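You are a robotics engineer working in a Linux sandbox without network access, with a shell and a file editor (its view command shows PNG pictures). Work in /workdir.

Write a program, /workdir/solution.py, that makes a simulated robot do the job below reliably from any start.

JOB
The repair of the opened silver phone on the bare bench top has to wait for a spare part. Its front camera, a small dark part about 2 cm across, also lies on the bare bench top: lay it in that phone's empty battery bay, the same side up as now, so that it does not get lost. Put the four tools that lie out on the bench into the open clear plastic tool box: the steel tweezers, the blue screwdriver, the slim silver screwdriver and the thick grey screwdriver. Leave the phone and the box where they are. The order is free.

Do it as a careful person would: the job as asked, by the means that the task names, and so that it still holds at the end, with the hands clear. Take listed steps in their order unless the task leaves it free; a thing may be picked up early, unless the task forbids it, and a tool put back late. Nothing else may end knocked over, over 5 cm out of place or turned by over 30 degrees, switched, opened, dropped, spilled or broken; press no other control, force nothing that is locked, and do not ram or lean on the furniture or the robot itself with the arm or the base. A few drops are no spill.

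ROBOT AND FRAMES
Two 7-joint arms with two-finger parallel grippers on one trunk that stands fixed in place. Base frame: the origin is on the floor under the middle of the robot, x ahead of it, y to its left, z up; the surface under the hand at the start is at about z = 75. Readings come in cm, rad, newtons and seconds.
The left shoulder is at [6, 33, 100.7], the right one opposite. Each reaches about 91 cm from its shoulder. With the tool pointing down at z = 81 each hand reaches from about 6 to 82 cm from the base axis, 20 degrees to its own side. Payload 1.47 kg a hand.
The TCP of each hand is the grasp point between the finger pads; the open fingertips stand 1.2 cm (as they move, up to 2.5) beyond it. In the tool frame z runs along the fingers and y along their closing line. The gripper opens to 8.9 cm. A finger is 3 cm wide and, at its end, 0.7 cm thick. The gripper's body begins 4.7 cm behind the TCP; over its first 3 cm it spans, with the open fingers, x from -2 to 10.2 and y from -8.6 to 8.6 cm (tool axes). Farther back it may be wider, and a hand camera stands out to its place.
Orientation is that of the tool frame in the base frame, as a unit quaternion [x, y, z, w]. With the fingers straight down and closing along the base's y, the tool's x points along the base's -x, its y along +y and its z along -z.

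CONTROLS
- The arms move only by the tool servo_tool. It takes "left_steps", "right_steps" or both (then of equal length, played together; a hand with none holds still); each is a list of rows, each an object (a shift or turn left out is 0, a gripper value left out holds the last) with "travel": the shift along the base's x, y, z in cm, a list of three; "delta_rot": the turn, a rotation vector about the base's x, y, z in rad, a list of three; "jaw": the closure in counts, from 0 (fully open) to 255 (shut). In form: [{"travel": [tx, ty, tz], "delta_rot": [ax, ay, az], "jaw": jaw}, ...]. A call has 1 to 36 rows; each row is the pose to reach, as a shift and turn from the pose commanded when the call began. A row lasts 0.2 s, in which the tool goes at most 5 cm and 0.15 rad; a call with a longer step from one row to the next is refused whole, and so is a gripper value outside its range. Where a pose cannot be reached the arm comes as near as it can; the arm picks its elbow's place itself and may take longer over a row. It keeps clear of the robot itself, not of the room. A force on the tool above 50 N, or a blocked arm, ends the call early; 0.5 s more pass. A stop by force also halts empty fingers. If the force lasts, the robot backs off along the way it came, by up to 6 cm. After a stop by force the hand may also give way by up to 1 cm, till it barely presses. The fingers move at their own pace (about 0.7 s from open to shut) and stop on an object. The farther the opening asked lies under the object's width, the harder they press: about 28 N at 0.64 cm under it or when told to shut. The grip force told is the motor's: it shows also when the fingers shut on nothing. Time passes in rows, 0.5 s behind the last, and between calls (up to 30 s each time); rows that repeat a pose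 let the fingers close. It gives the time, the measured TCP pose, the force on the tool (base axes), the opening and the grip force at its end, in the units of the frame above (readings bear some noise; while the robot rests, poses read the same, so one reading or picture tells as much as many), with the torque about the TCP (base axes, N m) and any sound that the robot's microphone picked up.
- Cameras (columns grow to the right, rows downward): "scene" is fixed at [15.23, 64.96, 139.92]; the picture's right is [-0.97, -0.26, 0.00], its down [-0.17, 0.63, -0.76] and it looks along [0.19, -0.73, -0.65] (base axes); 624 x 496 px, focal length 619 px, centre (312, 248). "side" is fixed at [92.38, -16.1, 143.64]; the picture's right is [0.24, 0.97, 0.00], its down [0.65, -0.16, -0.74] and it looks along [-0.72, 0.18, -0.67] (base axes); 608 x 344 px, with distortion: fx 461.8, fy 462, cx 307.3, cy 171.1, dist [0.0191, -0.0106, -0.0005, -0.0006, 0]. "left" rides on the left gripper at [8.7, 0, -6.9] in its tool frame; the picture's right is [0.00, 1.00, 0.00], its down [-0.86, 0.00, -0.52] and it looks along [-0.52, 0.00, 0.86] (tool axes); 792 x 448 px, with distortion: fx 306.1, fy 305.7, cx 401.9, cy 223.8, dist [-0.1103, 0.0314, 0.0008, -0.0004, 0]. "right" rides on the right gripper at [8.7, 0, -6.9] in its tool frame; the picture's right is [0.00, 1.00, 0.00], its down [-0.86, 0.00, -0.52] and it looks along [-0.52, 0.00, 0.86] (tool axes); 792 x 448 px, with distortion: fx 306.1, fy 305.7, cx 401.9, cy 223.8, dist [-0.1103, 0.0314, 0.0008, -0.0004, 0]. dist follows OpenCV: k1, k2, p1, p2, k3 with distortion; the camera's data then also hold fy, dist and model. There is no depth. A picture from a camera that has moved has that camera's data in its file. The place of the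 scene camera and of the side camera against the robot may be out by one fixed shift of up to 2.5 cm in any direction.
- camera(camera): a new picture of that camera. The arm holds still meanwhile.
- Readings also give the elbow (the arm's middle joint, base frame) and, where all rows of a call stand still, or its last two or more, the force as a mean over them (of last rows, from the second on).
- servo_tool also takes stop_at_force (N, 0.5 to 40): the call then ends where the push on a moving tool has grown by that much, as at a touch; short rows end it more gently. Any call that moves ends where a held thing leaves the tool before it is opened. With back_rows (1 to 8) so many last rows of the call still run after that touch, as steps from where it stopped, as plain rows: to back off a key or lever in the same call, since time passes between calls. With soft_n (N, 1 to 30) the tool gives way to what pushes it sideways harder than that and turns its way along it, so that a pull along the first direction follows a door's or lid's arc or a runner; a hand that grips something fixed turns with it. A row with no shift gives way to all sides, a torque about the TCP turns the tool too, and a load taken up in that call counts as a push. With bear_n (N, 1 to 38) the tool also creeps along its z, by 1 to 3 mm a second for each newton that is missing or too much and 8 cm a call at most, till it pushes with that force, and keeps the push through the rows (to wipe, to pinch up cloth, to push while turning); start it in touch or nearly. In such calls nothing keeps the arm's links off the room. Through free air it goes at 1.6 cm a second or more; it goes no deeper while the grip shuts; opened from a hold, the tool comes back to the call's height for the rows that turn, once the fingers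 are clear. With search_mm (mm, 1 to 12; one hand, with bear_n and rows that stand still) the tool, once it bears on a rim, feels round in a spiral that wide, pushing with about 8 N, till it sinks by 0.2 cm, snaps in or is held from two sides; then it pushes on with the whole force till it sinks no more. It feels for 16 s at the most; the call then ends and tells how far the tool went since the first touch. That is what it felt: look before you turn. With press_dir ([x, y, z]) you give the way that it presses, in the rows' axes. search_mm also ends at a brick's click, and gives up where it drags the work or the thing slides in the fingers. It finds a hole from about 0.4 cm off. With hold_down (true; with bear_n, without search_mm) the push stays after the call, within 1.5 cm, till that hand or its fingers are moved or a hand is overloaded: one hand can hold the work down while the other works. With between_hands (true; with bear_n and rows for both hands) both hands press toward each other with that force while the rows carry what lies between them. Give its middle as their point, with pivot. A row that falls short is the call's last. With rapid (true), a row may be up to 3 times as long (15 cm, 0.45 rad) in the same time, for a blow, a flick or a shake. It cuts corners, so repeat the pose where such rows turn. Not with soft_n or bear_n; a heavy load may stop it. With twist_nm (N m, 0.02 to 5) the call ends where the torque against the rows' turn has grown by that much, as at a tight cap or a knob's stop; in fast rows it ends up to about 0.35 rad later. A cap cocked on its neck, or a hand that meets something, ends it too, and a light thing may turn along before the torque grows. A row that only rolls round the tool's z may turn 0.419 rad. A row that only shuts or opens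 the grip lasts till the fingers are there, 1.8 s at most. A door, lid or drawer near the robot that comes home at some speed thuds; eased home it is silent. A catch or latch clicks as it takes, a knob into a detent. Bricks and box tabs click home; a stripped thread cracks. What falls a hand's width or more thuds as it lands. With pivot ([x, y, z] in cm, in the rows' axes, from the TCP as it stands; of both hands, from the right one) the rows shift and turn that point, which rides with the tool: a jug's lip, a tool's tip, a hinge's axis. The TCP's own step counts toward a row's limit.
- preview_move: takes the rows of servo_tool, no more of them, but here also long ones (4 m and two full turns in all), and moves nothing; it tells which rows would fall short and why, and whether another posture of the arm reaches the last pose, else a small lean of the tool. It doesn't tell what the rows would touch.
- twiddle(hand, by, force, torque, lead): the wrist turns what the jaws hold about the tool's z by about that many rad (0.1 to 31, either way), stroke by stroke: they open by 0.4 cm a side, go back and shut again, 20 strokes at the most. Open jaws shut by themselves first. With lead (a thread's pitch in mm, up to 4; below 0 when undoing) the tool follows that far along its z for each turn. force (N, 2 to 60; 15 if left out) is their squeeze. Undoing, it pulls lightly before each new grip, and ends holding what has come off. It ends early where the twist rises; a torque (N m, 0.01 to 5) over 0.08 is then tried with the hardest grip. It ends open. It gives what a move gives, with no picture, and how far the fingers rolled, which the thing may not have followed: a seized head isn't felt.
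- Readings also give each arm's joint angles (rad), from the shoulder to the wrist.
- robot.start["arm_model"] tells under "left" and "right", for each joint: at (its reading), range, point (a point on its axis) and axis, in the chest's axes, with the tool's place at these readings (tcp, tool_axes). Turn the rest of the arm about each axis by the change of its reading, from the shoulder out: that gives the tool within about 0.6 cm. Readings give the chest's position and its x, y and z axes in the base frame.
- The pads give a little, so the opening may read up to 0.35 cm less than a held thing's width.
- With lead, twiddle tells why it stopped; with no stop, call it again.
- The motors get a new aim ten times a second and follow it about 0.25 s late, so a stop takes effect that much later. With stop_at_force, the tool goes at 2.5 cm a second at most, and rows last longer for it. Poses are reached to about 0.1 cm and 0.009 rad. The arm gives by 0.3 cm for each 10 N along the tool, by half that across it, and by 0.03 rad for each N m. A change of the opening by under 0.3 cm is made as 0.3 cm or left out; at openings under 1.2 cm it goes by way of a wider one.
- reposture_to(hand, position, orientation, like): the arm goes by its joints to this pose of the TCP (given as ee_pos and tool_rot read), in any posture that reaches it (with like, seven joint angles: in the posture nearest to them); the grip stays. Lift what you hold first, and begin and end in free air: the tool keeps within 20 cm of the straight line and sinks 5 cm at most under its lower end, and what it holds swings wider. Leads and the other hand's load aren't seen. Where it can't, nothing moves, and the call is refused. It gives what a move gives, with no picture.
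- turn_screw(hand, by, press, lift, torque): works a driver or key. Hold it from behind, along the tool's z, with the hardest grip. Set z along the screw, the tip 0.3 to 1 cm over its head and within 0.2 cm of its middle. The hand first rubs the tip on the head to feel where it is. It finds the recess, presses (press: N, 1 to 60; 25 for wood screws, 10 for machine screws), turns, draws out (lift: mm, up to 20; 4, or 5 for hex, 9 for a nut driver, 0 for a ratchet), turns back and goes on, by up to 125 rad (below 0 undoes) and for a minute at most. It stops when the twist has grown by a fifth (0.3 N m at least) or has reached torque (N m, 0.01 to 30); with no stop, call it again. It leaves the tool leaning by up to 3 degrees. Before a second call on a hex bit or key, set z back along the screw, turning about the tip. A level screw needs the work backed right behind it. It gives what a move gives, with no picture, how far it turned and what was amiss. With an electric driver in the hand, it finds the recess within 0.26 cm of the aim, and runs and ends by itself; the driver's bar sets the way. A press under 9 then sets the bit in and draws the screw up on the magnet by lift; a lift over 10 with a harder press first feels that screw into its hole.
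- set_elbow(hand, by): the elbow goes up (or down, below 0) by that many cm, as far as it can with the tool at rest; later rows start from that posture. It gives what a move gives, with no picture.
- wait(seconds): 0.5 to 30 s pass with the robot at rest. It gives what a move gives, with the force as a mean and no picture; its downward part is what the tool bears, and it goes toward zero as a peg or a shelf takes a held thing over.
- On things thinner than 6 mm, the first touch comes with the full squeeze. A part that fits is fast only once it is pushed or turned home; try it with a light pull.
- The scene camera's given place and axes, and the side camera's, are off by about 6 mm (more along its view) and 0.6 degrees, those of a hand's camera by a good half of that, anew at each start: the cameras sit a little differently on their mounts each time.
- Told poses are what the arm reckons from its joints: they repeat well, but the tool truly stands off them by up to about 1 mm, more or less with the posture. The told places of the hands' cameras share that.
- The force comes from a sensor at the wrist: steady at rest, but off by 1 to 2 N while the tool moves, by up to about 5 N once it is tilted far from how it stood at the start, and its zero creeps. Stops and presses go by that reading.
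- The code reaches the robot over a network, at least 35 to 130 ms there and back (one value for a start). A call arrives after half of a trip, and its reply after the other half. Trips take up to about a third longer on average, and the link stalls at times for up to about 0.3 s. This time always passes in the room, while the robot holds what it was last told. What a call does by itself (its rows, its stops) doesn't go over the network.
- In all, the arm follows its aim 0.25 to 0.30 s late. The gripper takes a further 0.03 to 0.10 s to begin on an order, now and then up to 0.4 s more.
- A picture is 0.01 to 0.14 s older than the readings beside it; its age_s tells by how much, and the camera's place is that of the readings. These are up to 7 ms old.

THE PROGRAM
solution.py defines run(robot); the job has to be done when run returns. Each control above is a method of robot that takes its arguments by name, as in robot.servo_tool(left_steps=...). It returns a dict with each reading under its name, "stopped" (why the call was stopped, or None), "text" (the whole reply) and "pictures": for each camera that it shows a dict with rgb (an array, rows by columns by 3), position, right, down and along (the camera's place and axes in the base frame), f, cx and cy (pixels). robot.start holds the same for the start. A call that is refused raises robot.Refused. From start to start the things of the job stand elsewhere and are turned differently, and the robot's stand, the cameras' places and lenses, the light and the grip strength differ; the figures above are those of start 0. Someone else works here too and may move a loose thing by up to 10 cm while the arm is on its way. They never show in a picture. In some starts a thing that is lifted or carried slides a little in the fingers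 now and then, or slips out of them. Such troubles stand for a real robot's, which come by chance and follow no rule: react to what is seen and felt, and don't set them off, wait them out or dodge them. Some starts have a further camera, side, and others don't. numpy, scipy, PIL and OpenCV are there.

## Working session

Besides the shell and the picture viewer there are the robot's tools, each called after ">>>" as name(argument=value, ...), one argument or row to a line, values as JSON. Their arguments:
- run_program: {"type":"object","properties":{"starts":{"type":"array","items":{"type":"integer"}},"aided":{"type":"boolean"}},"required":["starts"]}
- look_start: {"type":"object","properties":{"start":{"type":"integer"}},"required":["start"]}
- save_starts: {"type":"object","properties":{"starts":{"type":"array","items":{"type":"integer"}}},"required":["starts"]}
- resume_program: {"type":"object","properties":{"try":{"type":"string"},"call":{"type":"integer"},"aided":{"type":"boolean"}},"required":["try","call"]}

Start 0 reads:
clock: 0.0
left_ee_pos: [40.34, 22.66, 109.5]
left_tool_rot: [0.0, 1.0, 0.0, 0.0]
left_wrist_force: [0.0, 0.0, 0.0]
left_ft_torque: [0.0, 0.0, 0.0]
left_width: 8.88
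left_grasp_force: 0.0
left_joint angles: [0.913, -0.463, -0.473, 2.061, -0.206, 1.501, -2.642]
left_elbow: [2.51, 41.5, 128.99]
right_ee_pos: [43.54, -15.51, 99.81]
right_tool_rot: [0.0, 1.0, 0.0, 0.0]
right_wrist_force: [0.0, 0.0, 0.0]
right_ft_torque: [0.0, 0.0, 0.0]
right_width: 8.88
right_grasp_force: 0.1
right_joint angles: [1.45, -0.347, -0.904, 2.159, -0.29, 1.218, -2.461]
right_elbow: [9.31, -40.42, 129.39]
chest position: [0.01, -0.02, 100.69]
chest axes: [[1.0, -0.0002, 0.0], [0.0002, 1.0, 0.0], [0.0, 0.0, 1.0]]
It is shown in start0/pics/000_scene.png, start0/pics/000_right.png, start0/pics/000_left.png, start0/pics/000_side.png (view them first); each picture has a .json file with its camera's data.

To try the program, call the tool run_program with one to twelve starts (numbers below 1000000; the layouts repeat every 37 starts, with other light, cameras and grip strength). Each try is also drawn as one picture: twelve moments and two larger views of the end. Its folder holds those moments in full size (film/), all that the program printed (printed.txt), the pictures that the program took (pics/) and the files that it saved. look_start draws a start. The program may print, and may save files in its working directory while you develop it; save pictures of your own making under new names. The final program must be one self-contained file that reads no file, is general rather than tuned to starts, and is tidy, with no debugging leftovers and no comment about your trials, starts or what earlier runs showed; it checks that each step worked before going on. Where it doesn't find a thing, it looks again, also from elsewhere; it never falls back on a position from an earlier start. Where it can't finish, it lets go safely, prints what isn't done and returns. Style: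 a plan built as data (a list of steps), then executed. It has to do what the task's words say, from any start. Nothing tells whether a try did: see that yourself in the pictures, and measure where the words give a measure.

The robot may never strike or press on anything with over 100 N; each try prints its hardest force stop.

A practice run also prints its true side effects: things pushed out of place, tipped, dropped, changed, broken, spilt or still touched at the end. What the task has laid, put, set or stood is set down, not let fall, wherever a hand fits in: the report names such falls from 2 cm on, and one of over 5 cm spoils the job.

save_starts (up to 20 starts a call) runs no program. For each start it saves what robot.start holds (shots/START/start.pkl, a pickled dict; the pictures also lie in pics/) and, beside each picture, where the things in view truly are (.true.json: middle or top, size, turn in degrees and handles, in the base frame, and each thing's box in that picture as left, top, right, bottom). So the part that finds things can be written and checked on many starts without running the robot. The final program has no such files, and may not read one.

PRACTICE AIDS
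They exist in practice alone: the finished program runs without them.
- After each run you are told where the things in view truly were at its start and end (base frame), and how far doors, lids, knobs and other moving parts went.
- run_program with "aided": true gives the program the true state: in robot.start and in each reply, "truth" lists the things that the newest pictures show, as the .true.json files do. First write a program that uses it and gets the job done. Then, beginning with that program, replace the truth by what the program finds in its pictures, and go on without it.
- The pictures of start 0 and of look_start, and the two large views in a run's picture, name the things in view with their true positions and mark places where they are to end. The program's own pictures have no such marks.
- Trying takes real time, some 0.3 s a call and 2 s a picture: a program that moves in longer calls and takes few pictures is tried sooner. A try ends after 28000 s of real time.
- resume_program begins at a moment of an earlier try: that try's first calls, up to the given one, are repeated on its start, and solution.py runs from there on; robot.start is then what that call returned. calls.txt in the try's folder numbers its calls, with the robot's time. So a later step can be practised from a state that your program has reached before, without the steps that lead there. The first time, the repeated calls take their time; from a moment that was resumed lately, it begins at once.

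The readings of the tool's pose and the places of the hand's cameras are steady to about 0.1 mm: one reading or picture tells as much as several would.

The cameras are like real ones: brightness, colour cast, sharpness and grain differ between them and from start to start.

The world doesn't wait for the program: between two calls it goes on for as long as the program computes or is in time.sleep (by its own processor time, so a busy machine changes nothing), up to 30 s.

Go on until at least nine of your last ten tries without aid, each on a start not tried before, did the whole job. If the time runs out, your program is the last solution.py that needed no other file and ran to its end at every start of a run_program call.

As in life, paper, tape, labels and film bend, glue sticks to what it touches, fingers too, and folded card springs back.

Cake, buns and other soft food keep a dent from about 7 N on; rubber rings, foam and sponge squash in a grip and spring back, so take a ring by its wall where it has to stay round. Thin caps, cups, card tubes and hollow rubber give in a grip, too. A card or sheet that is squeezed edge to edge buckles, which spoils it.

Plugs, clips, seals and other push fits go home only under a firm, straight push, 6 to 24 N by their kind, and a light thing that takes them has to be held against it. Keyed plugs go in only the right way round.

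```bash
cd /workdir && ls -laR . | head -50 && for f in start0/pics/*.json; do echo $f; cat $f; echo; done; nproc; free -g; python3 -c "import cv2, numpy, scipy; print(cv2.__version__, numpy.__version__, scipy.__version__)"; pip list 2>/dev/null
```

```text
.:
total 16
drwxr-xr-x  4 agent agent 4096 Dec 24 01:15 .
drwxr-xr-x 22 root  root  4096 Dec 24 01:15 ..
drwxr-xr-x  2 agent agent 4096 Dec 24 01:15 pics
drwxr-xr-x  3 agent agent 4096 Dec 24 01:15 start0

./pics:
total 8
drwxr-xr-x 2 agent agent 4096 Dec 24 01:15 .
drwxr-xr-x 4 agent agent 4096 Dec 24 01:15 ..

./start0:
total 12
drwxr-xr-x 3 agent agent 4096 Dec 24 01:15 .
drwxr-xr-x 4 agent agent 4096 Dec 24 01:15 ..
drwxr-xr-x 2 agent agent 4096 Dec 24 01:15 pics

./start0/pics:
total 1836
drwxr-xr-x 2 agent agent   4096 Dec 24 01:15 .
drwxr-xr-x 3 agent agent   4096 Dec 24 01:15 ..
-rw-r--r-- 1 agent agent    271 Jan  1  1970 000_left.json
-rw-r--r-- 1 agent agent 552885 Jan  1  1970 000_left.png
-rw-r--r-- 1 agent agent    269 Jan  1  1970 000_right.json
-rw-r--r-- 1 agent agent 523050 Jan  1  1970 000_right.png
-rw-r--r-- 1 agent agent    196 Jan  1  1970 000_scene.json
-rw-r--r-- 1 agent agent 460786 Jan  1  1970 000_scene.png
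-rw-r--r-- 1 agent agent    273 Jan  1  1970 000_side.json
-rw-r--r-- 1 agent agent 312885 Jan  1  1970 000_side.png
start0/pics/000_left.json
{"position": [31.71, 22.56, 116.37], "right": [-0.0006, 1.0, 0.002], "down": [0.8562, -0.0004, 0.5166], "along": [0.5166, 0.002, -0.8562], "f": 306.1, "cx": 401.9, "cy": 223.8, "fy": 305.7, "dist": [-0.1103, 0.0314, 0.0008, -0.0004, 0], "model": "radial", "age_s": 0.039}
start0/pics/000_right.json
{"position": [34.89, -15.47, 106.78], "right": [-0.001, 1.0, 0.0016], "down": [0.8562, 0.0, 0.5168], "along": [0.5168, 0.0019, -0.8562], "f": 306.1, "cx": 401.9, "cy": 223.8, "fy": 305.7, "dist": [-0.1103, 0.0314, 0.0008, -0.0004, 0], "model": "radial", "age_s": 0.044}
start0/pics/000_scene.json
{"position": [15.23, 64.96, 139.92], "right": [-0.9664, -0.2571, 0.0], "down": [-0.1679, 0.6309, -0.7575], "along": [0.1948, -0.732, -0.6528], "f": 618.8, "cx": 312.0, "cy": 248.0, "age_s": 0.068}
start0/pics/000_side.json
{"position": [92.38, -16.1, 143.64], "right": [0.2381, 0.9712, 0.0], "down": [0.6543, -0.1604, -0.739], "along": [-0.7178, 0.176, -0.6737], "f": 461.8, "cx": 307.3, "cy": 171.1, "fy": 462.0, "dist": [0.0191, -0.0106, -0.0005, -0.0006, 0], "model": "radial", "age_s": 0.074}
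2
               total        used        free      shared  buff/cache   available
Mem:               3           0           3           0           0           3
Swap:              0           0           0
4.12.0 2.3.5 1.16.1
```

View /workdir/start0/pics/000_scene.png

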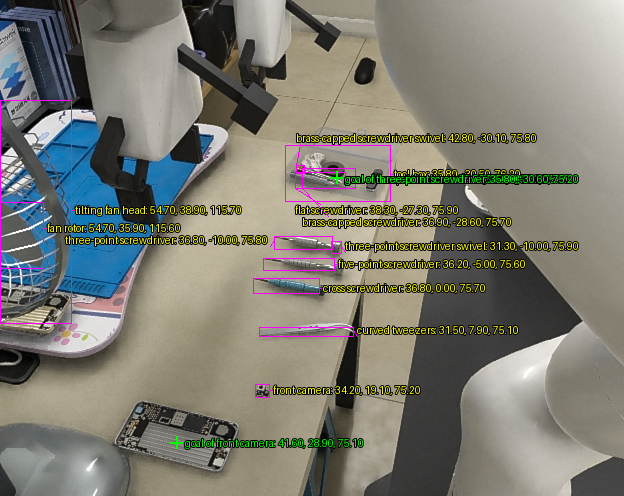

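View /workdir/start0/pics/000_right.png

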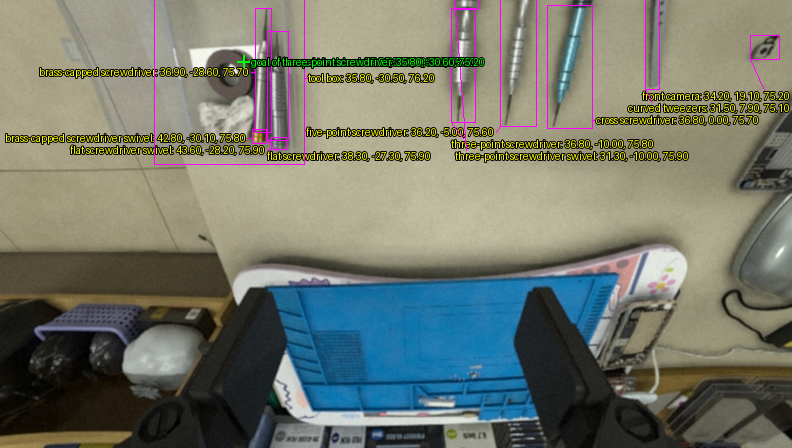

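View /workdir/start0/pics/000_left.png

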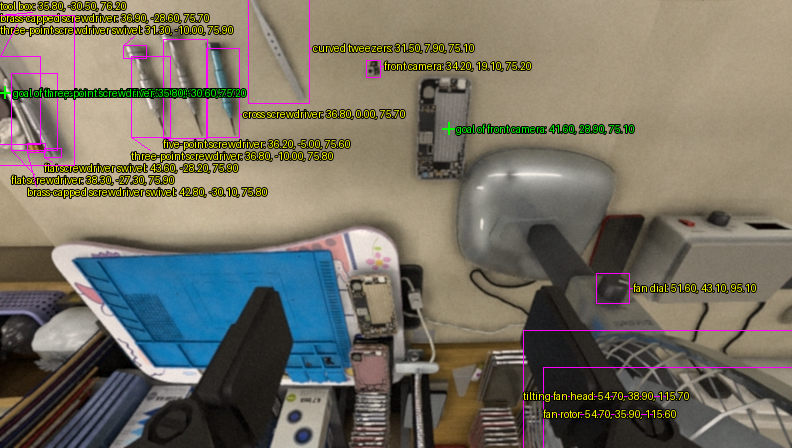

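View /workdir/start0/pics/000_side.png

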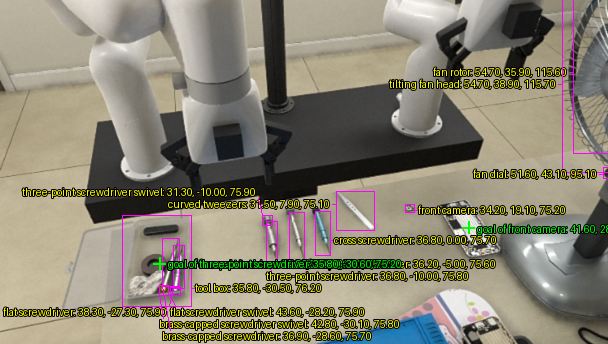

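>>> save_starts(
  starts=[0,1,2,3,4,5,6,7,8,9,10,11,12,13,14,15,16,17,18,19],
)

```text
shots/0: start.pkl, pics/000_scene.true.json, pics/000_right.true.json, pics/000_left.true.json, pics/000_side.true.json
shots/1: start.pkl, pics/000_scene.true.json, pics/000_right.true.json, pics/000_left.true.json, pics/000_side.true.json
shots/2: start.pkl, pics/000_scene.true.json, pics/000_right.true.json, pics/000_left.true.json, pics/000_side.true.json
shots/3: start.pkl, pics/000_scene.true.json, pics/000_right.true.json, pics/000_left.true.json, pics/000_side.true.json
shots/4: start.pkl, pics/000_scene.true.json, pics/000_right.true.json, pics/000_left.true.json, pics/000_side.true.json
shots/5: start.pkl, pics/000_scene.true.json, pics/000_right.true.json, pics/000_left.true.json, pics/000_side.true.json
shots/6: start.pkl, pics/000_scene.true.json, pics/000_right.true.json, pics/000_left.true.json, pics/000_side.true.json
shots/7: start.pkl, pics/000_scene.true.json, pics/000_right.true.json, pics/000_left.true.json, pics/000_side.true.json
shots/8: start.pkl, pics/000_scene.true.json, pics/000_right.true.json, pics/000_left.true.json, pics/000_side.true.json
shots/9: start.pkl, pics/000_scene.true.json, pics/000_right.true.json, pics/000_left.true.json, pics/000_side.true.json
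shots/10: start.pkl, pics/000_scene.true.json, pics/000_right.true.json, pics/000_left.true.json, pics/000_side.true.json
shots/11: start.pkl, pics/000_scene.true.json, pics/000_right.true.json, pics/000_left.true.json, pics/000_side.true.json
shots/12: start.pkl, pics/000_scene.true.json, pics/000_right.true.json, pics/000_left.true.json, pics/000_side.true.json
shots/13: start.pkl, pics/000_scene.true.json, pics/000_right.true.json, pics/000_left.true.json, pics/000_side.true.json
shots/14: start.pkl, pics/000_scene.true.json, pics/000_right.true.json, pics/000_left.true.json, pics/000_side.true.json
shots/15: start.pkl, pics/000_scene.true.json, pics/000_right.true.json, pics/000_left.true.json, pics/000_side.true.json
shots/16: start.pkl, pics/000_scene.true.json, pics/000_right.true.json, pics/000_left.true.json, pics/000_side.true.json
shots/17: start.pkl, pics/000_scene.true.json, pics/000_right.true.json, pics/000_left.true.json, pics/000_side.true.json
shots/18: start.pkl, pics/000_scene.true.json, pics/000_right.true.json, pics/000_left.true.json, pics/000_side.true.json
shots/19: start.pkl, pics/000_scene.true.json, pics/000_right.true.json, pics/000_left.true.json, pics/000_side.true.json
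```

```bash
cd /workdir && ls shots/0 shots/0/pics; cat shots/0/pics/000_scene.true.json; echo; cat shots/0/pics/000_left.true.json; python3 -c "
import pickle
d=pickle.load(open('shots/0/start.pkl','rb'))
for k,v in d.items():
    if k=='pictures':
        for c,p in v.items(): print(c,{a:(b.shape if a=='rgb' else b) for a,b in p.items()})
    else: print(k,v)
"
```

```text
shots/0:
pics
start.pkl

shots/0/pics:
000_left.json
000_left.png
000_left.true.json
000_right.json
000_right.png
000_right.true.json
000_scene.json
000_scene.png
000_scene.true.json
000_side.json
000_side.png
000_side.true.json
{"time_s": 0.0, "things": [{"name": "front camera", "centre": [34.2, 19.1, 75.2], "size": [1.8, 1.7, 0.4], "yaw": -177.0, "tilt": 0, "foot_top_z": [75.0, 75.4], "box": [255, 384, 269, 397]}, {"name": "silver housing battery bay", "top": [41.6, 28.9, 75.1], "size": [3.8, 9.0], "yaw": -90.0}, {"name": "curved tweezers", "centre": [31.5, 7.9, 75.1], "size": [13.3, 1.6, 0.1], "yaw": -160.0, "tilt": 0, "foot_top_z": [75.0, 75.1], "handles": [[31.7, 7.6, 75.2]], "box": [259, 327, 353, 336]}, {"name": "clear tool box", "top": [35.8, -30.6, 75.2], "size": [16.8, 9.3], "yaw": 174.0}, {"name": "five-point screwdriver", "centre": [36.2, -5.0, 75.6], "size": [1.1, 1.1, 11.7], "yaw": -90.0, "tilt": 87, "foot_top_z": [74.8, 76.4], "handles": [[34.9, -5.0, 75.7]], "box": [263, 258, 334, 270]}, {"name": "cross screwdriver", "centre": [36.8, 0.0, 75.7], "size": [1.3, 1.2, 10.6], "yaw": -91.0, "tilt": 89, "foot_top_z": [74.9, 76.4], "handles": [[35.8, 0.0, 75.7]], "box": [253, 278, 319, 293]}, {"name": "three-point screwdriver", "centre": [36.8, -10.0, 75.8], "size": [1.7, 1.6, 9.8], "yaw": -90.0, "tilt": 90, "foot_top_z": [75.0, 76.7], "handles": [[35.6, -10.0, 75.8]], "box": [274, 236, 332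, 249]}, {"name": "fan rotor", "centre": [54.7, 35.9, 115.6], "moves": "turns", "axis": [0.0, -1.0, 0.0], "pivot": [54.7, 42.3, 115.7], "now": -0.2, "shut_open": [0.0, 360.0], "box": [0, 202, 43, 268]}, {"name": "tilting fan head", "centre": [54.7, 38.9, 115.7], "handles": [[54.5, 35.8, 129.1]], "moves": "turns", "axis": [-1.0, 0.0, -0.01], "pivot": [54.7, 42.4, 111.7], "now": -0.0, "shut_open": [0.0, 30.0], "box": [0, 100, 71, 323]}, {"name": "flat screwdriver swivel", "centre": [43.6, -28.2, 75.9], "moves": "turns", "axis": [0.99, -0.16, 0.0], "pivot": [44.0, -28.3, 75.9], "now": 0.0, "shut_open": [0.0, 360.0]}, {"name": "flat screwdriver", "centre": [38.3, -27.3, 75.9], "size": [1.5, 1.4, 9.8], "yaw": 81.0, "tilt": 90, "foot_top_z": [75.1, 76.6], "handles": [[39.3, -27.5, 75.9]], "box": [295, 172, 345, 188]}, {"name": "fan dial", "centre": [51.6, 43.1, 95.1], "handles": [[51.3, 43.1, 95.1]], "moves": "turns", "axis": [1.0, 0.0, 0.01], "pivot": [52.5, 43.1, 95.1], "now": 0.0, "shut_open": [0.0, 120.0]}, {"name": "three-point screwdriver swivel", "centre": [31.3, -10.0, 75.9], "moves": "turns", "axis": [-1.0, 0.0, 0.01], "pivot": [30.6, -10.0, 75.9], "now": -0.0, "shut_open": [0.0, 360.0], "box": [331, 241, 341, 253]}, {"name": "brass-capped screwdriver swivel", "centre": [42.8, -30.1, 75.8], "moves": "turns", "axis": [0.97, -0.25, 0.02], "pivot": [43.3, -30.2, 75.8], "now": -0.2, "shut_open": [0.0, 360.0], "box": [296, 165, 304, 173]}, {"name": "brass-capped screwdriver", "centre": [36.9, -28.6, 75.7], "size": [1.0, 1.0, 11.0], "yaw": 76.0, "tilt": 89, "foot_top_z": [75.1, 76.3], "handles": [[38.1, -28.9, 75.7]], "box": [302, 168, 355, 188]}, {"name": "tool box", "centre": [35.8, -30.5, 76.2], "size": [17.6, 10.4, 2.4], "yaw": 174.0, "tilt": 0, "foot_top_z": [75.0, 77.4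], "box": [285, 145, 390, 201]}]}
{"time_s": 0.0, "things": [{"name": "front camera", "centre": [34.2, 19.1, 75.2], "size": [1.8, 1.7, 0.4], "yaw": -177.0, "tilt": 0, "foot_top_z": [75.0, 75.4], "box": [366, 60, 380, 77]}, {"name": "silver housing battery bay", "top": [41.6, 28.9, 75.1], "size": [3.8, 9.0], "yaw": -90.0}, {"name": "curved tweezers", "centre": [31.5, 7.9, 75.1], "size": [13.3, 1.6, 0.1], "yaw": -160.0, "tilt": 0, "foot_top_z": [75.0, 75.1], "handles": [[31.7, 7.6, 75.2]], "box": [248, -9, 309, 103]}, {"name": "clear tool box", "top": [35.8, -30.6, 75.2], "size": [16.8, 9.3], "yaw": 174.0}, {"name": "five-point screwdriver", "centre": [36.2, -5.0, 75.6], "size": [1.1, 1.1, 11.7], "yaw": -90.0, "tilt": 87, "foot_top_z": [74.8, 76.4], "handles": [[34.9, -5.0, 75.7]], "box": [163, 39, 207, 138]}, {"name": "cross screwdriver", "centre": [36.8, 0.0, 75.7], "size": [1.3, 1.2, 10.6], "yaw": -91.0, "tilt": 89, "foot_top_z": [74.9, 76.4], "handles": [[35.8, 0.0, 75.7]], "box": [206, 48, 239, 137]}, {"name": "three-point screwdriver", "centre": [36.8, -10.0, 75.8], "size": [1.7, 1.6, 9.8], "yaw": -90.0, "tilt": 90, "foot_top_z": [75.0, 76.7], "handles": [[35.6, -10.0, 75.8]], "box": [131, 56, 170, 137]}, {"name": "fan rotor", "centre": [54.7, 35.9, 115.6], "moves": "turns", "axis": [0.0, -1.0, 0.0], "pivot": [54.7, 42.3, 115.7], "now": -0.2, "shut_open": [0.0, 360.0], "box": [543, 367, 799, 456]}, {"name": "tilting fan head", "centre": [54.7, 38.9, 115.7], "handles": [[54.5, 35.8, 129.1]], "moves": "turns", "axis": [-1.0, 0.0, -0.01], "pivot": [54.7, 42.4, 111.7], "now": -0.0, "shut_open": [0.0, 30.0], "box": [523, 330, 815, 458]}, {"name": "flat screwdriver swivel", "centre": [43.6, -28.2, 75.9], "moves": "turns", "axis": [0.99, -0.16, 0.0], "pivot": [44.0, -28.3,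 75.9], "now": 0.0, "shut_open": [0.0, 360.0], "box": [44, 148, 61, 157]}, {"name": "flat screwdriver", "centre": [38.3, -27.3, 75.9], "size": [1.5, 1.4, 9.8], "yaw": 81.0, "tilt": 90, "foot_top_z": [75.1, 76.6], "handles": [[39.3, -27.5, 75.9]], "box": [11, 73, 57, 150]}, {"name": "fan dial", "centre": [51.6, 43.1, 95.1], "handles": [[51.3, 43.1, 95.1]], "moves": "turns", "axis": [1.0, 0.0, 0.01], "pivot": [52.5, 43.1, 95.1], "now": 0.0, "shut_open": [0.0, 120.0], "box": [596, 273, 629, 303]}, {"name": "three-point screwdriver swivel", "centre": [31.3, -10.0, 75.9], "moves": "turns", "axis": [-1.0, 0.0, 0.01], "pivot": [30.6, -10.0, 75.9], "now": -0.0, "shut_open": [0.0, 360.0], "box": [123, 45, 146, 58]}, {"name": "brass-capped screwdriver swivel", "centre": [42.8, -30.1, 75.8], "moves": "turns", "axis": [0.97, -0.25, 0.02], "pivot": [43.3, -30.2, 75.8], "now": -0.2, "shut_open": [0.0, 360.0], "box": [27, 143, 45, 152]}, {"name": "brass-capped screwdriver", "centre": [36.9, -28.6, 75.7], "size": [1.0, 1.0, 11.0], "yaw": 76.0, "tilt": 89, "foot_top_z": [75.1, 76.3], "handles": [[38.1, -28.9, 75.7]], "box": [-5, 56, 40, 144]}, {"name": "tool box", "centre": [35.8, -30.5, 76.2], "size": [17.6, 10.4, 2.4], "yaw": 174.0, "tilt": 0, "foot_top_z": [75.0, 77.4], "box": [-9, 15, 74, 165]}]}stopped None
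text clock: 0.0
left_ee_pos: [40.34, 22.66, 109.5]
left_tool_rot: [0.0, 1.0, 0.0, 0.0]
left_wrist_force: [0.0, 0.0, 0.0]
left_ft_torque: [0.0, 0.0, 0.0]
left_width: 8.88
left_grasp_force: 0.0
left_joint angles: [0.913, -0.463, -0.473, 2.061, -0.206, 1.501, -2.642]
left_elbow: [2.51, 41.5, 128.99]
right_ee_pos: [43.54, -15.51, 99.81]
right_tool_rot: [0.0, 1.0, 0.0, 0.0]
right_wrist_force: [0.0, 0.0, 0.0]
right_ft_torque: [0.0, 0.0, 0.0]
right_width: 8.88
right_grasp_force: 0.1
right_joint angles: [1.45, -0.347, -0.904, 2.159, -0.29, 1.218, -2.461]
right_elbow: [9.31, -40.42, 129.39]
chest position: [0.01, -0.02, 100.69]
chest axes: [[1.0, -0.0002, 0.0], [0.0002, 1.0, 0.0], [0.0, 0.0, 1.0]]
clock 0.0
left_ee_pos [40.34, 22.66, 109.5]
left_tool_rot [0.0, 1.0, 0.0, 0.0]
left_wrist_force [0.0, 0.0, 0.0]
left_ft_torque [0.0, 0.0, 0.0]
left_width 8.88
left_grasp_force 0.0
left_joint angles [0.913, -0.463, -0.473, 2.061, -0.206, 1.501, -2.642]
left_elbow [2.51, 41.5, 128.99]
right_ee_pos [43.54, -15.51, 99.81]
right_tool_rot [0.0, 1.0, 0.0, 0.0]
right_wrist_force [0.0, 0.0, 0.0]
right_ft_torque [0.0, 0.0, 0.0]
right_width 8.88
right_grasp_force 0.1
right_joint angles [1.45, -0.347, -0.904, 2.159, -0.29, 1.218, -2.461]
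right_elbow [9.31, -40.42, 129.39]
chest position [0.01, -0.02, 100.69]
chest axes [[1.0, -0.0002, 0.0], [0.0002, 1.0, 0.0], [0.0, 0.0, 1.0]]
scene {'position': array([ 15.23,  64.96, 139.92]), 'right': array([-0.9664, -0.2571,  0.    ]), 'down': array([-0.1679,  0.6309, -0.7575]), 'along': array([ 0.1948, -0.732 , -0.6528]), 'f': 618.8, 'cx': 312.0, 'cy': 248.0, 'age_s': 0.068, 'rgb': (496, 624, 3)}
right {'position': array([ 34.89, -15.47, 106.78]), 'right': array([-0.001 ,  1.    ,  0.0016]), 'down': array([0.8562, 0.    , 0.5168]), 'along': array([ 0.5168,  0.0019, -0.8562]), 'f': 306.1, 'cx': 401.9, 'cy': 223.8, 'fy': 305.7, 'dist': array([-0.1103,  0.0314,  0.0008, -0.0004,  0.    ]), 'model': 'radial', 'age_s': 0.044, 'rgb': (448, 792, 3)}
left {'position': array([ 31.71,  22.56, 116.37]), 'right': array([-6.e-04,  1.e+00,  2.e-03]), 'down': array([ 8.562e-01, -4.000e-04,  5.166e-01]), 'along': array([ 0.5166,  0.002 , -0.8562]), 'f': 306.1, 'cx': 401.9, 'cy': 223.8, 'fy': 305.7, 'dist': array([-0.1103,  0.0314,  0.0008, -0.0004,  0.    ]), 'model': 'radial', 'age_s': 0.039, 'rgb': (448, 792, 3)}
side {'position': array([ 92.38, -16.1 , 143.64]), 'right': array([0.2381, 0.9712, 0.    ]), 'down': array([ 0.6543, -0.1604, -0.739 ]), 'along': array([-0.7178,  0.176 , -0.6737]), 'f': 461.8, 'cx': 307.3, 'cy': 171.1, 'fy': 462.0, 'dist': array([ 0.0191, -0.0106, -0.0005, -0.0006,  0.    ]), 'model': 'radial', 'age_s': 0.074, 'rgb': (344, 608, 3)}
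arm_model {'left': {'at': [0.91298, -0.46321, -0.47229, 2.06088, -0.20525, 1.50098, -2.64313], 'range': [[-3.05433, 3.05433], [-2.02458, 2.05949], [-3.05433, 3.05433], [-0.05236, 3.15905], [-3.05433, 3.05433], [-1.65806, 3.10669], [-3.05433, 3.05433]], 'point': [[6.0, 33.0, 0.0], [6.0, 33.0, 0.0], [-2.0, 43.36, 26.21], [2.44, 41.51, 28.3], [33.67, 26.3, 33.47], [33.67, 26.3, 33.47], [40.34, 22.66, 23.77]], 'axis': [[0.0, 0.0, -1.0], [0.7914, 0.6113, 0.0], [0.2731, -0.3536, -0.8947], [0.4559, 0.8665, -0.2033], [-0.876, 0.4773, 0.0701], [0.4784, 0.8781, 0.0], [0.0004, -0.0002, 1.0]], 'slides': [False, False, False, False, False, False, False], 'tcp': [40.33, 22.66, 8.79], 'tool_axes': [[-1.0, 0.0005, 0.0004], [0.0005, 1.0, 0.0002], [-0.0004, 0.0002, -1.0]]}, 'right': {'at': [1.45107, -0.34802, -0.90373, 2.15845, -0.28955, 1.21789, -2.46144], 'range': [[-3.05433, 3.05433], [-2.02458, 2.05949], [-3.05433, 3.05433], [-0.05236, 3.15905], [-3.05433, 3.05433], [-1.65806, 3.10669], [-3.05433, 3.05433]], 'point': [[6.0, -33.0, 0.0], [6.0, -33.0, 0.0], [4.81, -42.92, 27.54], [9.27, -40.38, 28.65], [37.64, -20.27, 23.78], [37.64, -20.27, 23.78], [43.55, -15.49, 14.09]], 'axis': [[0.0, 0.0, 1.0], [-0.9929, 0.1194, 0.0], [-0.0407, -0.3385, 0.9401], [-0.5261, 0.8071, 0.2679], [0.7295, 0.5902, -0.3456], [-0.629, 0.7774, 0.0], [0.0001, 0.0, -1.0]], 'slides': [False, False, False, False, False, False, False], 'tcp': [43.55, -15.49, -0.89], 'tool_axes': [[-1.0, -0.0001, -0.0001], [-0.0001, 1.0, 0.0], [0.0001, 0.0, -1.0]]}}
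```

>>> save_starts(
  starts=[20,21,22,23,24,25,26],
)

```text
shots/20: start.pkl, pics/000_scene.true.json, pics/000_right.true.json, pics/000_left.true.json, pics/000_side.true.json
shots/21: start.pkl, pics/000_scene.true.json, pics/000_right.true.json, pics/000_left.true.json, pics/000_side.true.json
shots/22: start.pkl, pics/000_scene.true.json, pics/000_right.true.json, pics/000_left.true.json, pics/000_side.true.json
shots/23: start.pkl, pics/000_scene.true.json, pics/000_right.true.json, pics/000_left.true.json, pics/000_side.true.json
shots/24: start.pkl, pics/000_scene.true.json, pics/000_right.true.json, pics/000_left.true.json, pics/000_side.true.json
shots/25: start.pkl, pics/000_scene.true.json, pics/000_right.true.json, pics/000_left.true.json, pics/000_side.true.json
shots/26: start.pkl, pics/000_scene.true.json, pics/000_right.true.json, pics/000_left.true.json, pics/000_side.true.json
```

```bash
cd /workdir && mkdir -p dev && cat > dev/truth.py <<'E'
import json,glob,pickle,os
def truth(s):
    T={}
    for f in sorted(glob.glob(f'/workdir/shots/{s}/pics/*.true.json')):
        for t in json.load(open(f))['things']:
            T.setdefault(t['name'],t)
    return T
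def start(s): return pickle.load(open(f'/workdir/shots/{s}/start.pkl','rb'))
E
cd dev && python3 -c "
from truth import *
for s in range(20):
    T=truth(s); d=start(s)
    print('==',s,d['left_ee_pos'],d['right_ee_pos'],d['chest position'],d['left_tool_rot'],d['right_tool_rot'])
    for n in ['front camera','silver housing battery bay','curved tweezers','five-point screwdriver','cross screwdriver','three-point screwdriver','tool box','flat screwdriver','brass-capped screwdriver','fan dial','tilting fan head']:
        t=T.get(n)
        if t: print('   ',n,t.get('centre',t.get('top')),t.get('size'),t.get('yaw'),t.get('tilt'))
        else: print('   ',n,'MISSING')
    print('   ',[n for n in T if n not in truth(0)])
"
```

```text
== 0 [40.34, 22.66, 109.5] [43.54, -15.51, 99.81] [0.01, -0.02, 100.69] [0.0, 1.0, 0.0, 0.0] [0.0, 1.0, 0.0, 0.0]
    front camera [34.2, 19.1, 75.2] [1.8, 1.7, 0.4] -177.0 0
    silver housing battery bay [41.6, 28.9, 75.1] [3.8, 9.0] -90.0 None
    curved tweezers [31.5, 7.9, 75.1] [13.3, 1.6, 0.1] -160.0 0
    five-point screwdriver [36.2, -5.0, 75.6] [1.1, 1.1, 11.7] -90.0 87
    cross screwdriver [36.8, 0.0, 75.7] [1.3, 1.2, 10.6] -91.0 89
    three-point screwdriver [36.8, -10.0, 75.8] [1.7, 1.6, 9.8] -90.0 90
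    tool box [35.8, -30.5, 76.2] [17.6, 10.4, 2.4] 174.0 0
    flat screwdriver [38.3, -27.3, 75.9] [1.5, 1.4, 9.8] 81.0 90
    brass-capped screwdriver [36.9, -28.6, 75.7] [1.0, 1.0, 11.0] 76.0 89
    fan dial [51.6, 43.1, 95.1] None None None
    tilting fan head [54.7, 38.9, 115.7] None None None
    []
== 1 [44.95, 11.0, 98.52] [40.44, -22.45, 109.5] [-0.01, 0.01, 100.71] [0.0, 1.0, 0.0, 0.0] [0.0, 1.0, 0.0, 0.0]
    front camera [41.0, 14.0, 75.2] [1.8, 1.7, 0.4] -90.0 0
    silver housing battery bay [46.6, 23.9, 75.1] [3.8, 9.0] -90.0 None
    curved tweezers [41.9, 0.5, 75.1] [13.3, 1.6, 0.1] -24.0 0
    five-point screwdriver [41.2, -10.0, 75.6] [1.1, 1.1, 11.7] -90.0 87
    cross screwdriver [41.8, -5.0, 75.7] [1.3, 1.2, 10.6] -91.0 89
    three-point screwdriver [41.8, -15.0, 75.8] [1.7, 1.6, 9.8] -90.0 90
    tool box MISSING
    flat screwdriver MISSING
    brass-capped screwdriver MISSING
    fan dial [56.6, 38.1, 95.1] None None None
    tilting fan head MISSING
    ['tweezer arm', 'speaker module', 'logic board', 'opened phone', 'rear camera', 'cross screwdriver swivel']
== 2 [42.49, 18.42, 102.2] [35.97, -15.44, 108.86] [-0.01, 0.01, 100.7] [0.0, 1.0, 0.0, 0.001] [0.0, 1.0, 0.0, 0.0]
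    front camera [39.1, 16.0, 75.2] [1.8, 1.7, 0.4] -26.0 0
    silver housing battery bay [41.6, 23.9, 75.1] [3.8, 9.0] -90.0 None
    curved tweezers [45.6, 5.7, 75.1] [13.3, 1.6, 0.1] 80.0 0
    five-point screwdriver [36.2, -10.0, 75.6] [1.1, 1.1, 11.7] -90.0 87
    cross screwdriver [36.8, -5.0, 75.7] [1.3, 1.2, 10.6] -91.0 89
    three-point screwdriver [37.2, -14.0, 75.8] [1.7, 1.6, 9.8] -97.0 90
    tool box MISSING
    flat screwdriver MISSING
    brass-capped screwdriver MISSING
    fan dial [51.6, 38.1, 95.1] None None None
    tilting fan head [54.7, 33.9, 115.7] None None None
    ['logic board', 'opened phone', 'speaker module', 'rear camera', 'tweezer arm', 'table fan']
== 3 [44.39, 13.09, 100.38] [41.56, -20.41, 105.2] [-0.01, 0.0, 100.71] [0.0, 1.0, 0.0, 0.0] [0.0, 1.0, 0.0, 0.001]
    front camera [39.2, 13.5, 75.2] [1.8, 1.7, 0.4] 107.0 0
    silver housing battery bay [46.6, 23.9, 75.1] [3.8, 9.0] -90.0 None
    curved tweezers [47.5, 9.9, 75.1] [13.3, 1.6, 0.1] -155.0 0
    five-point screwdriver [41.2, -10.0, 75.6] [1.1, 1.1, 11.7] -90.0 87
    cross screwdriver [41.8, -5.0, 75.7] [1.3, 1.2, 10.6] -91.0 89
    three-point screwdriver [41.8, -15.0, 75.8] [1.7, 1.6, 9.8] -90.0 90
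    tool box MISSING
    flat screwdriver MISSING
    brass-capped screwdriver MISSING
    fan dial [56.6, 38.1, 95.1] None None None
    tilting fan head [59.7, 33.9, 115.7] None None None
    ['tweezer arm', 'speaker module', 'logic board', 'opened phone', 'rear camera']
== 4 [43.53, 15.79, 106.76] [42.64, -18.01, 105.77] [0.02, -0.01, 100.72] [0.001, 1.0, 0.0, 0.0] [0.001, 1.0, 0.0, 0.0]
    front camera [36.4, 15.7, 75.2] [1.8, 1.7, 0.4] 70.0 0
    silver housing battery bay [41.6, 23.9, 75.1] [3.8, 9.0] -90.0 None
    curved tweezers [35.8, 6.1, 75.1] [13.3, 1.6, 0.1] 83.0 0
    five-point screwdriver [36.2, -10.0, 75.6] [1.1, 1.1, 11.7] -90.0 87
    cross screwdriver [36.8, -5.0, 75.7] [1.3, 1.2, 10.6] -91.0 89
    three-point screwdriver [36.8, -15.0, 75.8] [1.7, 1.6, 9.8] -90.0 90
    tool box MISSING
    flat screwdriver MISSING
    brass-capped screwdriver MISSING
    fan dial [51.6, 38.1, 95.1] None None None
    tilting fan head [54.7, 33.9, 115.7] None None None
    ['logic board', 'rear camera', 'opened phone', 'speaker module', 'rubber press block']
== 5 [43.06, 17.08, 102.97] [43.81, -14.81, 105.01] [-0.01, 0.01, 100.68] [-0.001, 1.0, 0.0, 0.0] [0.0, 1.0, 0.0, 0.0]
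    front camera [49.9, 18.8, 75.2] [1.8, 1.7, 0.4] 72.0 0
    silver housing battery bay [56.6, 28.9, 75.1] [3.8, 9.0] -90.0 None
    curved tweezers [58.1, 19.1, 75.1] [13.3, 1.6, 0.1] 22.0 0
    five-point screwdriver [51.2, -5.0, 75.6] [1.1, 1.1, 11.7] -90.0 87
    cross screwdriver [51.8, 0.0, 75.7] [1.3, 1.2, 10.6] -91.0 89
    three-point screwdriver [51.8, -10.0, 75.8] [1.7, 1.6, 9.8] -90.0 90
    tool box [48.5, -26.9, 76.2] [17.6, 10.4, 2.4] 123.0 0
    flat screwdriver MISSING
    brass-capped screwdriver MISSING
    fan dial MISSING
    tilting fan head MISSING
    ['rubber press block', 'speaker module', 'five-point screwdriver swivel', 'tweezer arm', 'cross screwdriver swivel', 'ring magnet', 'logic board']
== 6 [44.66, 12.06, 104.42] [41.48, -20.51, 104.46] [0.01, -0.01, 100.71] [0.0, 1.0, 0.001, 0.0] [0.0, 1.0, 0.0, 0.001]
    front camera [40.6, 16.1, 75.2] [1.8, 1.7, 0.4] 79.0 0
    silver housing battery bay [46.6, 23.9, 75.1] [3.8, 9.0] -90.0 None
    curved tweezers [39.6, 1.2, 75.1] [13.3, 1.6, 0.1] -9.0 0
    five-point screwdriver [41.2, -10.0, 75.6] [1.1, 1.1, 11.7] -90.0 87
    cross screwdriver [41.8, -5.0, 75.7] [1.3, 1.2, 10.6] -91.0 89
    three-point screwdriver [41.8, -15.0, 75.8] [1.7, 1.6, 9.8] -90.0 90
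    tool box MISSING
    flat screwdriver [35.0, -30.9, 75.9] [1.5, 1.4, 9.8] 156.0 90
    brass-capped screwdriver MISSING
    fan dial [56.6, 38.1, 95.1] None None None
    tilting fan head [59.7, 33.9, 115.7] None None None
    ['cotton wad', 'speaker module']
== 7 [43.26, 16.6, 106.21] [36.1, -15.04, 109.48] [-0.0, 0.02, 100.7] [-0.001, 1.0, 0.0, 0.0] [0.0, 1.0, 0.0, -0.001]
    front camera [41.0, 19.0, 75.2] [1.8, 1.7, 0.4] -90.0 0
    silver housing battery bay [46.6, 28.9, 75.1] [3.8, 9.0] -90.0 None
    curved tweezers [51.6, 13.3, 75.1] [13.3, 1.6, 0.1] -125.0 0
    five-point screwdriver [41.2, -5.0, 75.6] [1.1, 1.1, 11.7] -90.0 87
    cross screwdriver [41.8, 0.0, 75.7] [1.3, 1.2, 10.6] -91.0 89
    three-point screwdriver [41.8, -10.0, 75.8] [1.7, 1.6, 9.8] -90.0 90
    tool box MISSING
    flat screwdriver MISSING
    brass-capped screwdriver MISSING
    fan dial [56.6, 43.1, 95.1] None None None
    tilting fan head [59.7, 38.9, 115.7] None None None
    ['tweezer arm', 'speaker module', 'logic board', 'opened phone', 'rear camera']
== 8 [45.11, 10.24, 101.59] [39.27, -24.44, 109.48] [0.0, -0.0, 100.69] [0.0, 1.0, 0.0, 0.0] [0.002, 1.0, 0.001, 0.0]
    front camera [42.8, 13.6, 75.2] [1.8, 1.7, 0.4] 89.0 0
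    silver housing battery bay [46.6, 23.9, 75.1] [3.8, 9.0] -90.0 None
    curved tweezers [53.2, 3.0, 75.1] [13.3, 1.6, 0.1] 49.0 0
    five-point screwdriver [41.2, -10.0, 75.6] [1.1, 1.1, 11.7] -90.0 87
    cross screwdriver [41.8, -5.0, 75.7] [1.3, 1.2, 10.6] -91.0 89
    three-point screwdriver [41.8, -15.0, 75.8] [1.7, 1.6, 9.8] -90.0 90
    tool box MISSING
    flat screwdriver MISSING
    brass-capped screwdriver MISSING
    fan dial [56.6, 38.1, 95.1] None None None
    tilting fan head [59.7, 33.9, 115.7] None None None
    ['tweezer arm', 'speaker module', 'logic board', 'rear camera', 'opened phone', 'cross screwdriver swivel']
== 9 [45.14, 10.19, 103.16] [43.2, -24.32, 107.38] [0.0, -0.02, 100.7] [0.0, 1.0, 0.0, 0.0] [-0.001, 1.0, 0.001, -0.001]
    front camera [38.3, 10.4, 75.2] [1.8, 1.7, 0.4] -42.0 0
    silver housing battery bay [41.6, 18.9, 75.1] [3.8, 9.0] -90.0 None
    curved tweezers [47.4, 6.2, 75.1] [13.3, 1.6, 0.1] 67.0 0
    five-point screwdriver [36.2, -15.0, 75.6] [1.1, 1.1, 11.7] -90.0 87
    cross screwdriver [36.8, -10.0, 75.7] [1.3, 1.2, 10.6] -91.0 89
    three-point screwdriver [36.8, -20.0, 75.8] [1.7, 1.6, 9.8] -90.0 90
    tool box MISSING
    flat screwdriver MISSING
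    brass-capped screwdriver MISSING
    fan dial [51.6, 33.1, 95.1] None None None
    tilting fan head [54.7, 28.9, 115.7] None None None
    ['tweezer arm', 'rear camera', 'logic board', 'opened phone', 'speaker module']
== 10 [38.1, 8.97, 108.25] [42.58, -18.11, 103.59] [0.01, -0.0, 100.7] [0.001, 1.0, 0.0, 0.0] [0.0, 1.0, 0.0, 0.0]
    front camera [39.1, 13.7, 75.2] [1.8, 1.7, 0.4] 7.0 0
    silver housing battery bay [41.6, 23.9, 75.1] [3.8, 9.0] -90.0 None
    curved tweezers [39.9, 5.0, 75.1] [13.3, 1.6, 0.1] 42.0 0
    five-point screwdriver [36.2, -10.0, 75.6] [1.1, 1.1, 11.7] -90.0 87
    cross screwdriver [36.8, -5.0, 75.7] [1.3, 1.2, 10.6] -91.0 89
    three-point screwdriver [36.8, -15.0, 75.8] [1.7, 1.6, 9.8] -90.0 90
    tool box MISSING
    flat screwdriver MISSING
    brass-capped screwdriver MISSING
    fan dial MISSING
    tilting fan head [54.7, 33.9, 115.7] None None None
    ['tool box lid', 'five-point screwdriver swivel', 'cotton wad', 'cross screwdriver swivel', 'ring magnet', 'tweezer arm']
== 11 [38.54, 6.8, 106.73] [37.67, -27.02, 108.73] [0.0, 0.01, 100.7] [0.0, 1.0, 0.0, 0.0] [0.003, 1.0, 0.001, 0.001]
    front camera [38.5, 8.2, 75.2] [1.8, 1.7, 0.4] 113.0 0
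    silver housing battery bay [41.6, 18.9, 75.1] [3.8, 9.0] -90.0 None
    curved tweezers [29.0, 8.5, 75.1] [13.3, 1.6, 0.1] 111.0 0
    five-point screwdriver [36.2, -15.0, 75.6] [1.1, 1.1, 11.7] -90.0 87
    cross screwdriver [36.8, -10.0, 75.7] [1.3, 1.2, 10.6] -91.0 89
    three-point screwdriver [36.8, -20.0, 75.8] [1.7, 1.6, 9.8] -90.0 90
    tool box MISSING
    flat screwdriver MISSING
    brass-capped screwdriver MISSING
    fan dial [51.6, 33.1, 95.1] None None None
    tilting fan head [54.7, 28.9, 115.7] None None None
    ['tweezer arm', 'speaker module', 'tool box lid', 'logic board', 'opened phone', 'rear camera']
== 12 [47.7, 19.83, 99.67] [42.64, -18.02, 102.23] [-0.0, -0.01, 100.71] [0.001, 1.0, 0.002, 0.001] [0.0, 1.0, 0.0, 0.0]
    front camera [41.0, 14.0, 75.2] [1.8, 1.7, 0.4] -90.0 0
    silver housing battery bay [46.6, 23.9, 75.1] [3.8, 9.0] -90.0 None
    curved tweezers [40.8, 0.7, 75.1] [13.3, 1.6, 0.1] -177.0 0
    five-point screwdriver [41.2, -10.0, 75.6] [1.1, 1.1, 11.7] -90.0 87
    cross screwdriver [41.8, -5.0, 75.7] [1.3, 1.2, 10.6] -91.0 89
    three-point screwdriver [41.8, -15.0, 75.8] [1.7, 1.6, 9.8] -90.0 90
    tool box MISSING
    flat screwdriver MISSING
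    brass-capped screwdriver MISSING
    fan dial [56.6, 38.1, 95.1] None None None
    tilting fan head [59.7, 33.9, 115.7] None None None
    ['logic board', 'opened phone', 'rear camera', 'speaker module', 'rubber press block']
== 13 [39.67, 23.84, 109.45] [44.14, -13.88, 101.47] [0.01, 0.01, 100.7] [0.0, 1.0, 0.0, 0.0] [0.0, 1.0, 0.0, 0.0]
    front camera [36.0, 19.0, 75.2] [1.8, 1.7, 0.4] -90.0 0
    silver housing battery bay [41.6, 28.9, 75.1] [3.8, 9.0] -90.0 None
    curved tweezers [43.3, 10.0, 75.1] [13.3, 1.6, 0.1] -82.0 0
    five-point screwdriver [36.2, -5.0, 75.6] [1.1, 1.1, 11.7] -90.0 87
    cross screwdriver [36.8, 0.0, 75.7] [1.3, 1.2, 10.6] -91.0 89
    three-point screwdriver [36.8, -10.0, 75.8] [1.7, 1.6, 9.8] -90.0 90
    tool box [40.8, -30.4, 76.2] [17.6, 10.4, 2.4] 69.0 0
    flat screwdriver MISSING
    brass-capped screwdriver MISSING
    fan dial [51.6, 43.1, 95.1] None None None
    tilting fan head [54.7, 38.9, 115.7] None None None
    ['rubber press block', 'five-point screwdriver swivel', 'tool box lid', 'ring magnet']
== 14 [38.59, 6.35, 106.7] [43.45, -33.93, 99.72] [0.0, 0.0, 100.69] [0.001, 1.0, 0.001, 0.0] [0.0, 1.0, 0.0, 0.0]
    front camera [39.4, 9.4, 75.2] [1.8, 1.7, 0.4] 95.0 0
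    silver housing battery bay [41.6, 18.9, 75.1] [3.8, 9.0] -90.0 None
    curved tweezers [47.3, -4.8, 75.1] [13.3, 1.6, 0.1] 78.0 0
    five-point screwdriver [36.2, -15.0, 75.6] [1.1, 1.1, 11.7] -90.0 87
    cross screwdriver [36.8, -10.0, 75.7] [1.3, 1.2, 10.6] -91.0 89
    three-point screwdriver [36.8, -20.0, 75.8] [1.7, 1.6, 9.8] -90.0 90
    tool box [34.5, -43.4, 76.2] [17.6, 10.4, 2.4] 94.0 0
    flat screwdriver [38.0, -45.3, 75.9] [1.5, 1.4, 9.8] 0.0 90
    brass-capped screwdriver [36.6, -44.2, 75.7] [1.0, 1.0, 11.0] -5.0 89
    fan dial MISSING
    tilting fan head [54.7, 28.9, 115.7] None None None
    ['rubber press block', 'ring magnet']
== 15 [38.89, 4.86, 106.93] [44.5, -29.46, 101.93] [0.02, 0.01, 100.71] [0.0, 1.0, 0.0, 0.0] [0.001, 1.0, 0.0, 0.0]
    front camera [37.8, 9.7, 75.2] [1.8, 1.7, 0.4] -13.0 0
    silver housing battery bay [41.6, 18.9, 75.1] [3.8, 9.0] -90.0 None
    curved tweezers [48.3, -10.6, 75.1] [13.3, 1.6, 0.1] 49.0 0
    five-point screwdriver [36.2, -15.0, 75.6] [1.1, 1.1, 11.7] -90.0 87
    cross screwdriver [36.8, -10.0, 75.7] [1.3, 1.2, 10.6] -91.0 89
    three-point screwdriver [36.8, -20.0, 75.8] [1.7, 1.6, 9.8] -90.0 90
    tool box [35.4, -38.9, 76.2] [17.6, 10.4, 2.4] -148.0 0
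    flat screwdriver [35.4, -34.9, 75.9] [1.5, 1.4, 9.8] 119.0 90
    brass-capped screwdriver [35.2, -36.7, 75.7] [1.0, 1.0, 11.0] 113.0 89
    fan dial MISSING
    tilting fan head [54.7, 28.9, 115.7] None None None
    ['cotton wad', 'ring magnet']
== 16 [40.83, 21.83, 109.49] [37.15, -12.51, 107.11] [-0.01, 0.0, 100.7] [0.0, 1.0, 0.0, 0.0] [0.001, 1.0, 0.0, 0.0]
    front camera [35.9, 17.5, 75.2] [1.8, 1.7, 0.4] -35.0 0
    silver housing battery bay [41.6, 28.9, 75.1] [3.8, 9.0] -90.0 None
    curved tweezers [31.1, 6.3, 75.1] [13.3, 1.6, 0.1] 152.0 0
    five-point screwdriver [36.2, -5.0, 75.6] [1.1, 1.1, 11.7] -90.0 87
    cross screwdriver [36.8, 0.0, 75.7] [1.3, 1.2, 10.6] -91.0 89
    three-point screwdriver [36.8, -10.0, 75.8] [1.7, 1.6, 9.8] -90.0 90
    tool box MISSING
    flat screwdriver MISSING
    brass-capped screwdriver MISSING
    fan dial [51.6, 43.1, 95.1] None None None
    tilting fan head [54.7, 38.9, 115.7] None None None
    ['five-point screwdriver swivel', 'tool box lid', 'cotton wad', 'cross screwdriver swivel', 'logic board']
== 17 [45.88, 27.32, 98.59] [44.17, -13.73, 103.94] [0.01, -0.0, 100.7] [0.0, 1.0, 0.0, 0.0] [0.0, 1.0, 0.0, 0.0]
    front camera [51.0, 19.0, 75.2] [1.8, 1.7, 0.4] -90.0 0
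    silver housing battery bay [56.6, 28.9, 75.1] [3.8, 9.0] -90.0 None
    curved tweezers [44.6, 10.8, 75.1] [13.3, 1.6, 0.1] -86.0 0
    five-point screwdriver [51.2, -5.0, 75.6] [1.1, 1.1, 11.7] -90.0 87
    cross screwdriver [51.8, 0.0, 75.7] [1.3, 1.2, 10.6] -91.0 89
    three-point screwdriver [51.8, -10.0, 75.8] [1.7, 1.6, 9.8] -90.0 90
    tool box MISSING
    flat screwdriver MISSING
    brass-capped screwdriver MISSING
    fan dial [66.6, 43.1, 95.1] None None None
    tilting fan head MISSING
    ['speaker module', 'opened phone', 'logic board', 'tweezer arm', 'rear camera']
== 18 [45.71, 7.31, 99.91] [42.56, -32.18, 106.69] [-0.02, -0.0, 100.68] [0.001, 1.0, 0.001, 0.0] [-0.001, 1.0, 0.001, 0.0]
    front camera [37.7, 8.6, 75.2] [1.8, 1.7, 0.4] 154.0 0
    silver housing battery bay [41.6, 18.9, 75.1] [3.8, 9.0] -90.0 None
    curved tweezers [42.4, -1.0, 75.1] [13.3, 1.6, 0.1] 175.0 0
    five-point screwdriver [36.2, -15.0, 75.6] [1.1, 1.1, 11.7] -90.0 87
    cross screwdriver [36.8, -10.0, 75.7] [1.3, 1.2, 10.6] -91.0 89
    three-point screwdriver [36.8, -20.0, 75.8] [1.7, 1.6, 9.8] -90.0 90
    tool box MISSING
    flat screwdriver MISSING
    brass-capped screwdriver MISSING
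    fan dial [51.6, 33.1, 95.1] None None None
    tilting fan head [54.7, 28.9, 115.7] None None None
    ['tweezer arm', 'rear camera', 'logic board', 'opened phone', 'speaker module']
== 19 [37.04, 12.77, 108.06] [40.69, -22.04, 109.12] [-0.01, -0.01, 100.69] [0.0, 1.0, 0.0, 0.0] [0.0, 1.0, 0.0, 0.0]
    front camera [37.4, 12.4, 75.2] [1.8, 1.7, 0.4] -4.0 0
    silver housing battery bay [41.6, 23.9, 75.1] [3.8, 9.0] -90.0 None
    curved tweezers [39.7, 5.7, 75.1] [13.3, 1.6, 0.1] 149.0 0
    five-point screwdriver [36.2, -10.0, 75.6] [1.1, 1.1, 11.7] -90.0 87
    cross screwdriver [36.8, -5.0, 75.7] [1.3, 1.2, 10.6] -91.0 89
    three-point screwdriver [36.8, -15.0, 75.8] [1.7, 1.6, 9.8] -90.0 90
    tool box MISSING
    flat screwdriver MISSING
    brass-capped screwdriver MISSING
    fan dial [51.6, 38.1, 95.1] None None None
    tilting fan head [54.7, 33.9, 115.7] None None None
    ['tweezer arm', 'speaker module', 'logic board', 'tool box lid', 'opened phone']
```

```bash
cd /workdir/dev && cat > mont.py <<'E'
import sys,cv2,numpy as np
def mont(files,out,cols=3,scale=1.0,labels=None):
    ims=[]
    for i,f in enumerate(files):
        im=cv2.imread(f) if isinstance(f,str) else f.copy()
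        if im is None: continue
        if scale!=1: im=cv2.resize(im,None,fx=scale,fy=scale,interpolation=cv2.INTER_AREA if scale<1 else cv2.INTER_CUBIC)
        lab=labels[i] if labels else (f.replace('/workdir/','') if isinstance(f,str) else str(i))
        cv2.putText(im,str(lab),(4,14),cv2.FONT_HERSHEY_SIMPLEX,0.45,(0,0,255),1)
        ims.append(im)
    h=max(i.shape[0] for i in ims);w=max(i.shape[1] for i in ims)
    rows=(len(ims)+cols-1)//cols
    M=np.zeros((rows*h,cols*w,3),np.uint8)
    for k,i in enumerate(ims):
        M[k//cols*h:k//cols*h+i.shape[0],k%cols*w:k%cols*w+i.shape[1]]=i
    cv2.imwrite(out,M)
if __name__=='__main__':
    mont(sys.argv[4:],sys.argv[1],int(sys.argv[2]),float(sys.argv[3]))
E
python3 mont.py /tmp/a.png 3 1 ../shots/{1,2,3,4,5,6,7,8,9}/pics/000_scene.png; python3 mont.py /tmp/b.png 3 1 ../shots/{0,1,2,3,4,5,6,7,8,9,10,11}/pics/000_side.png; ls ../shots/*/pics/000_side.png | wc -l
```

```text
27
```

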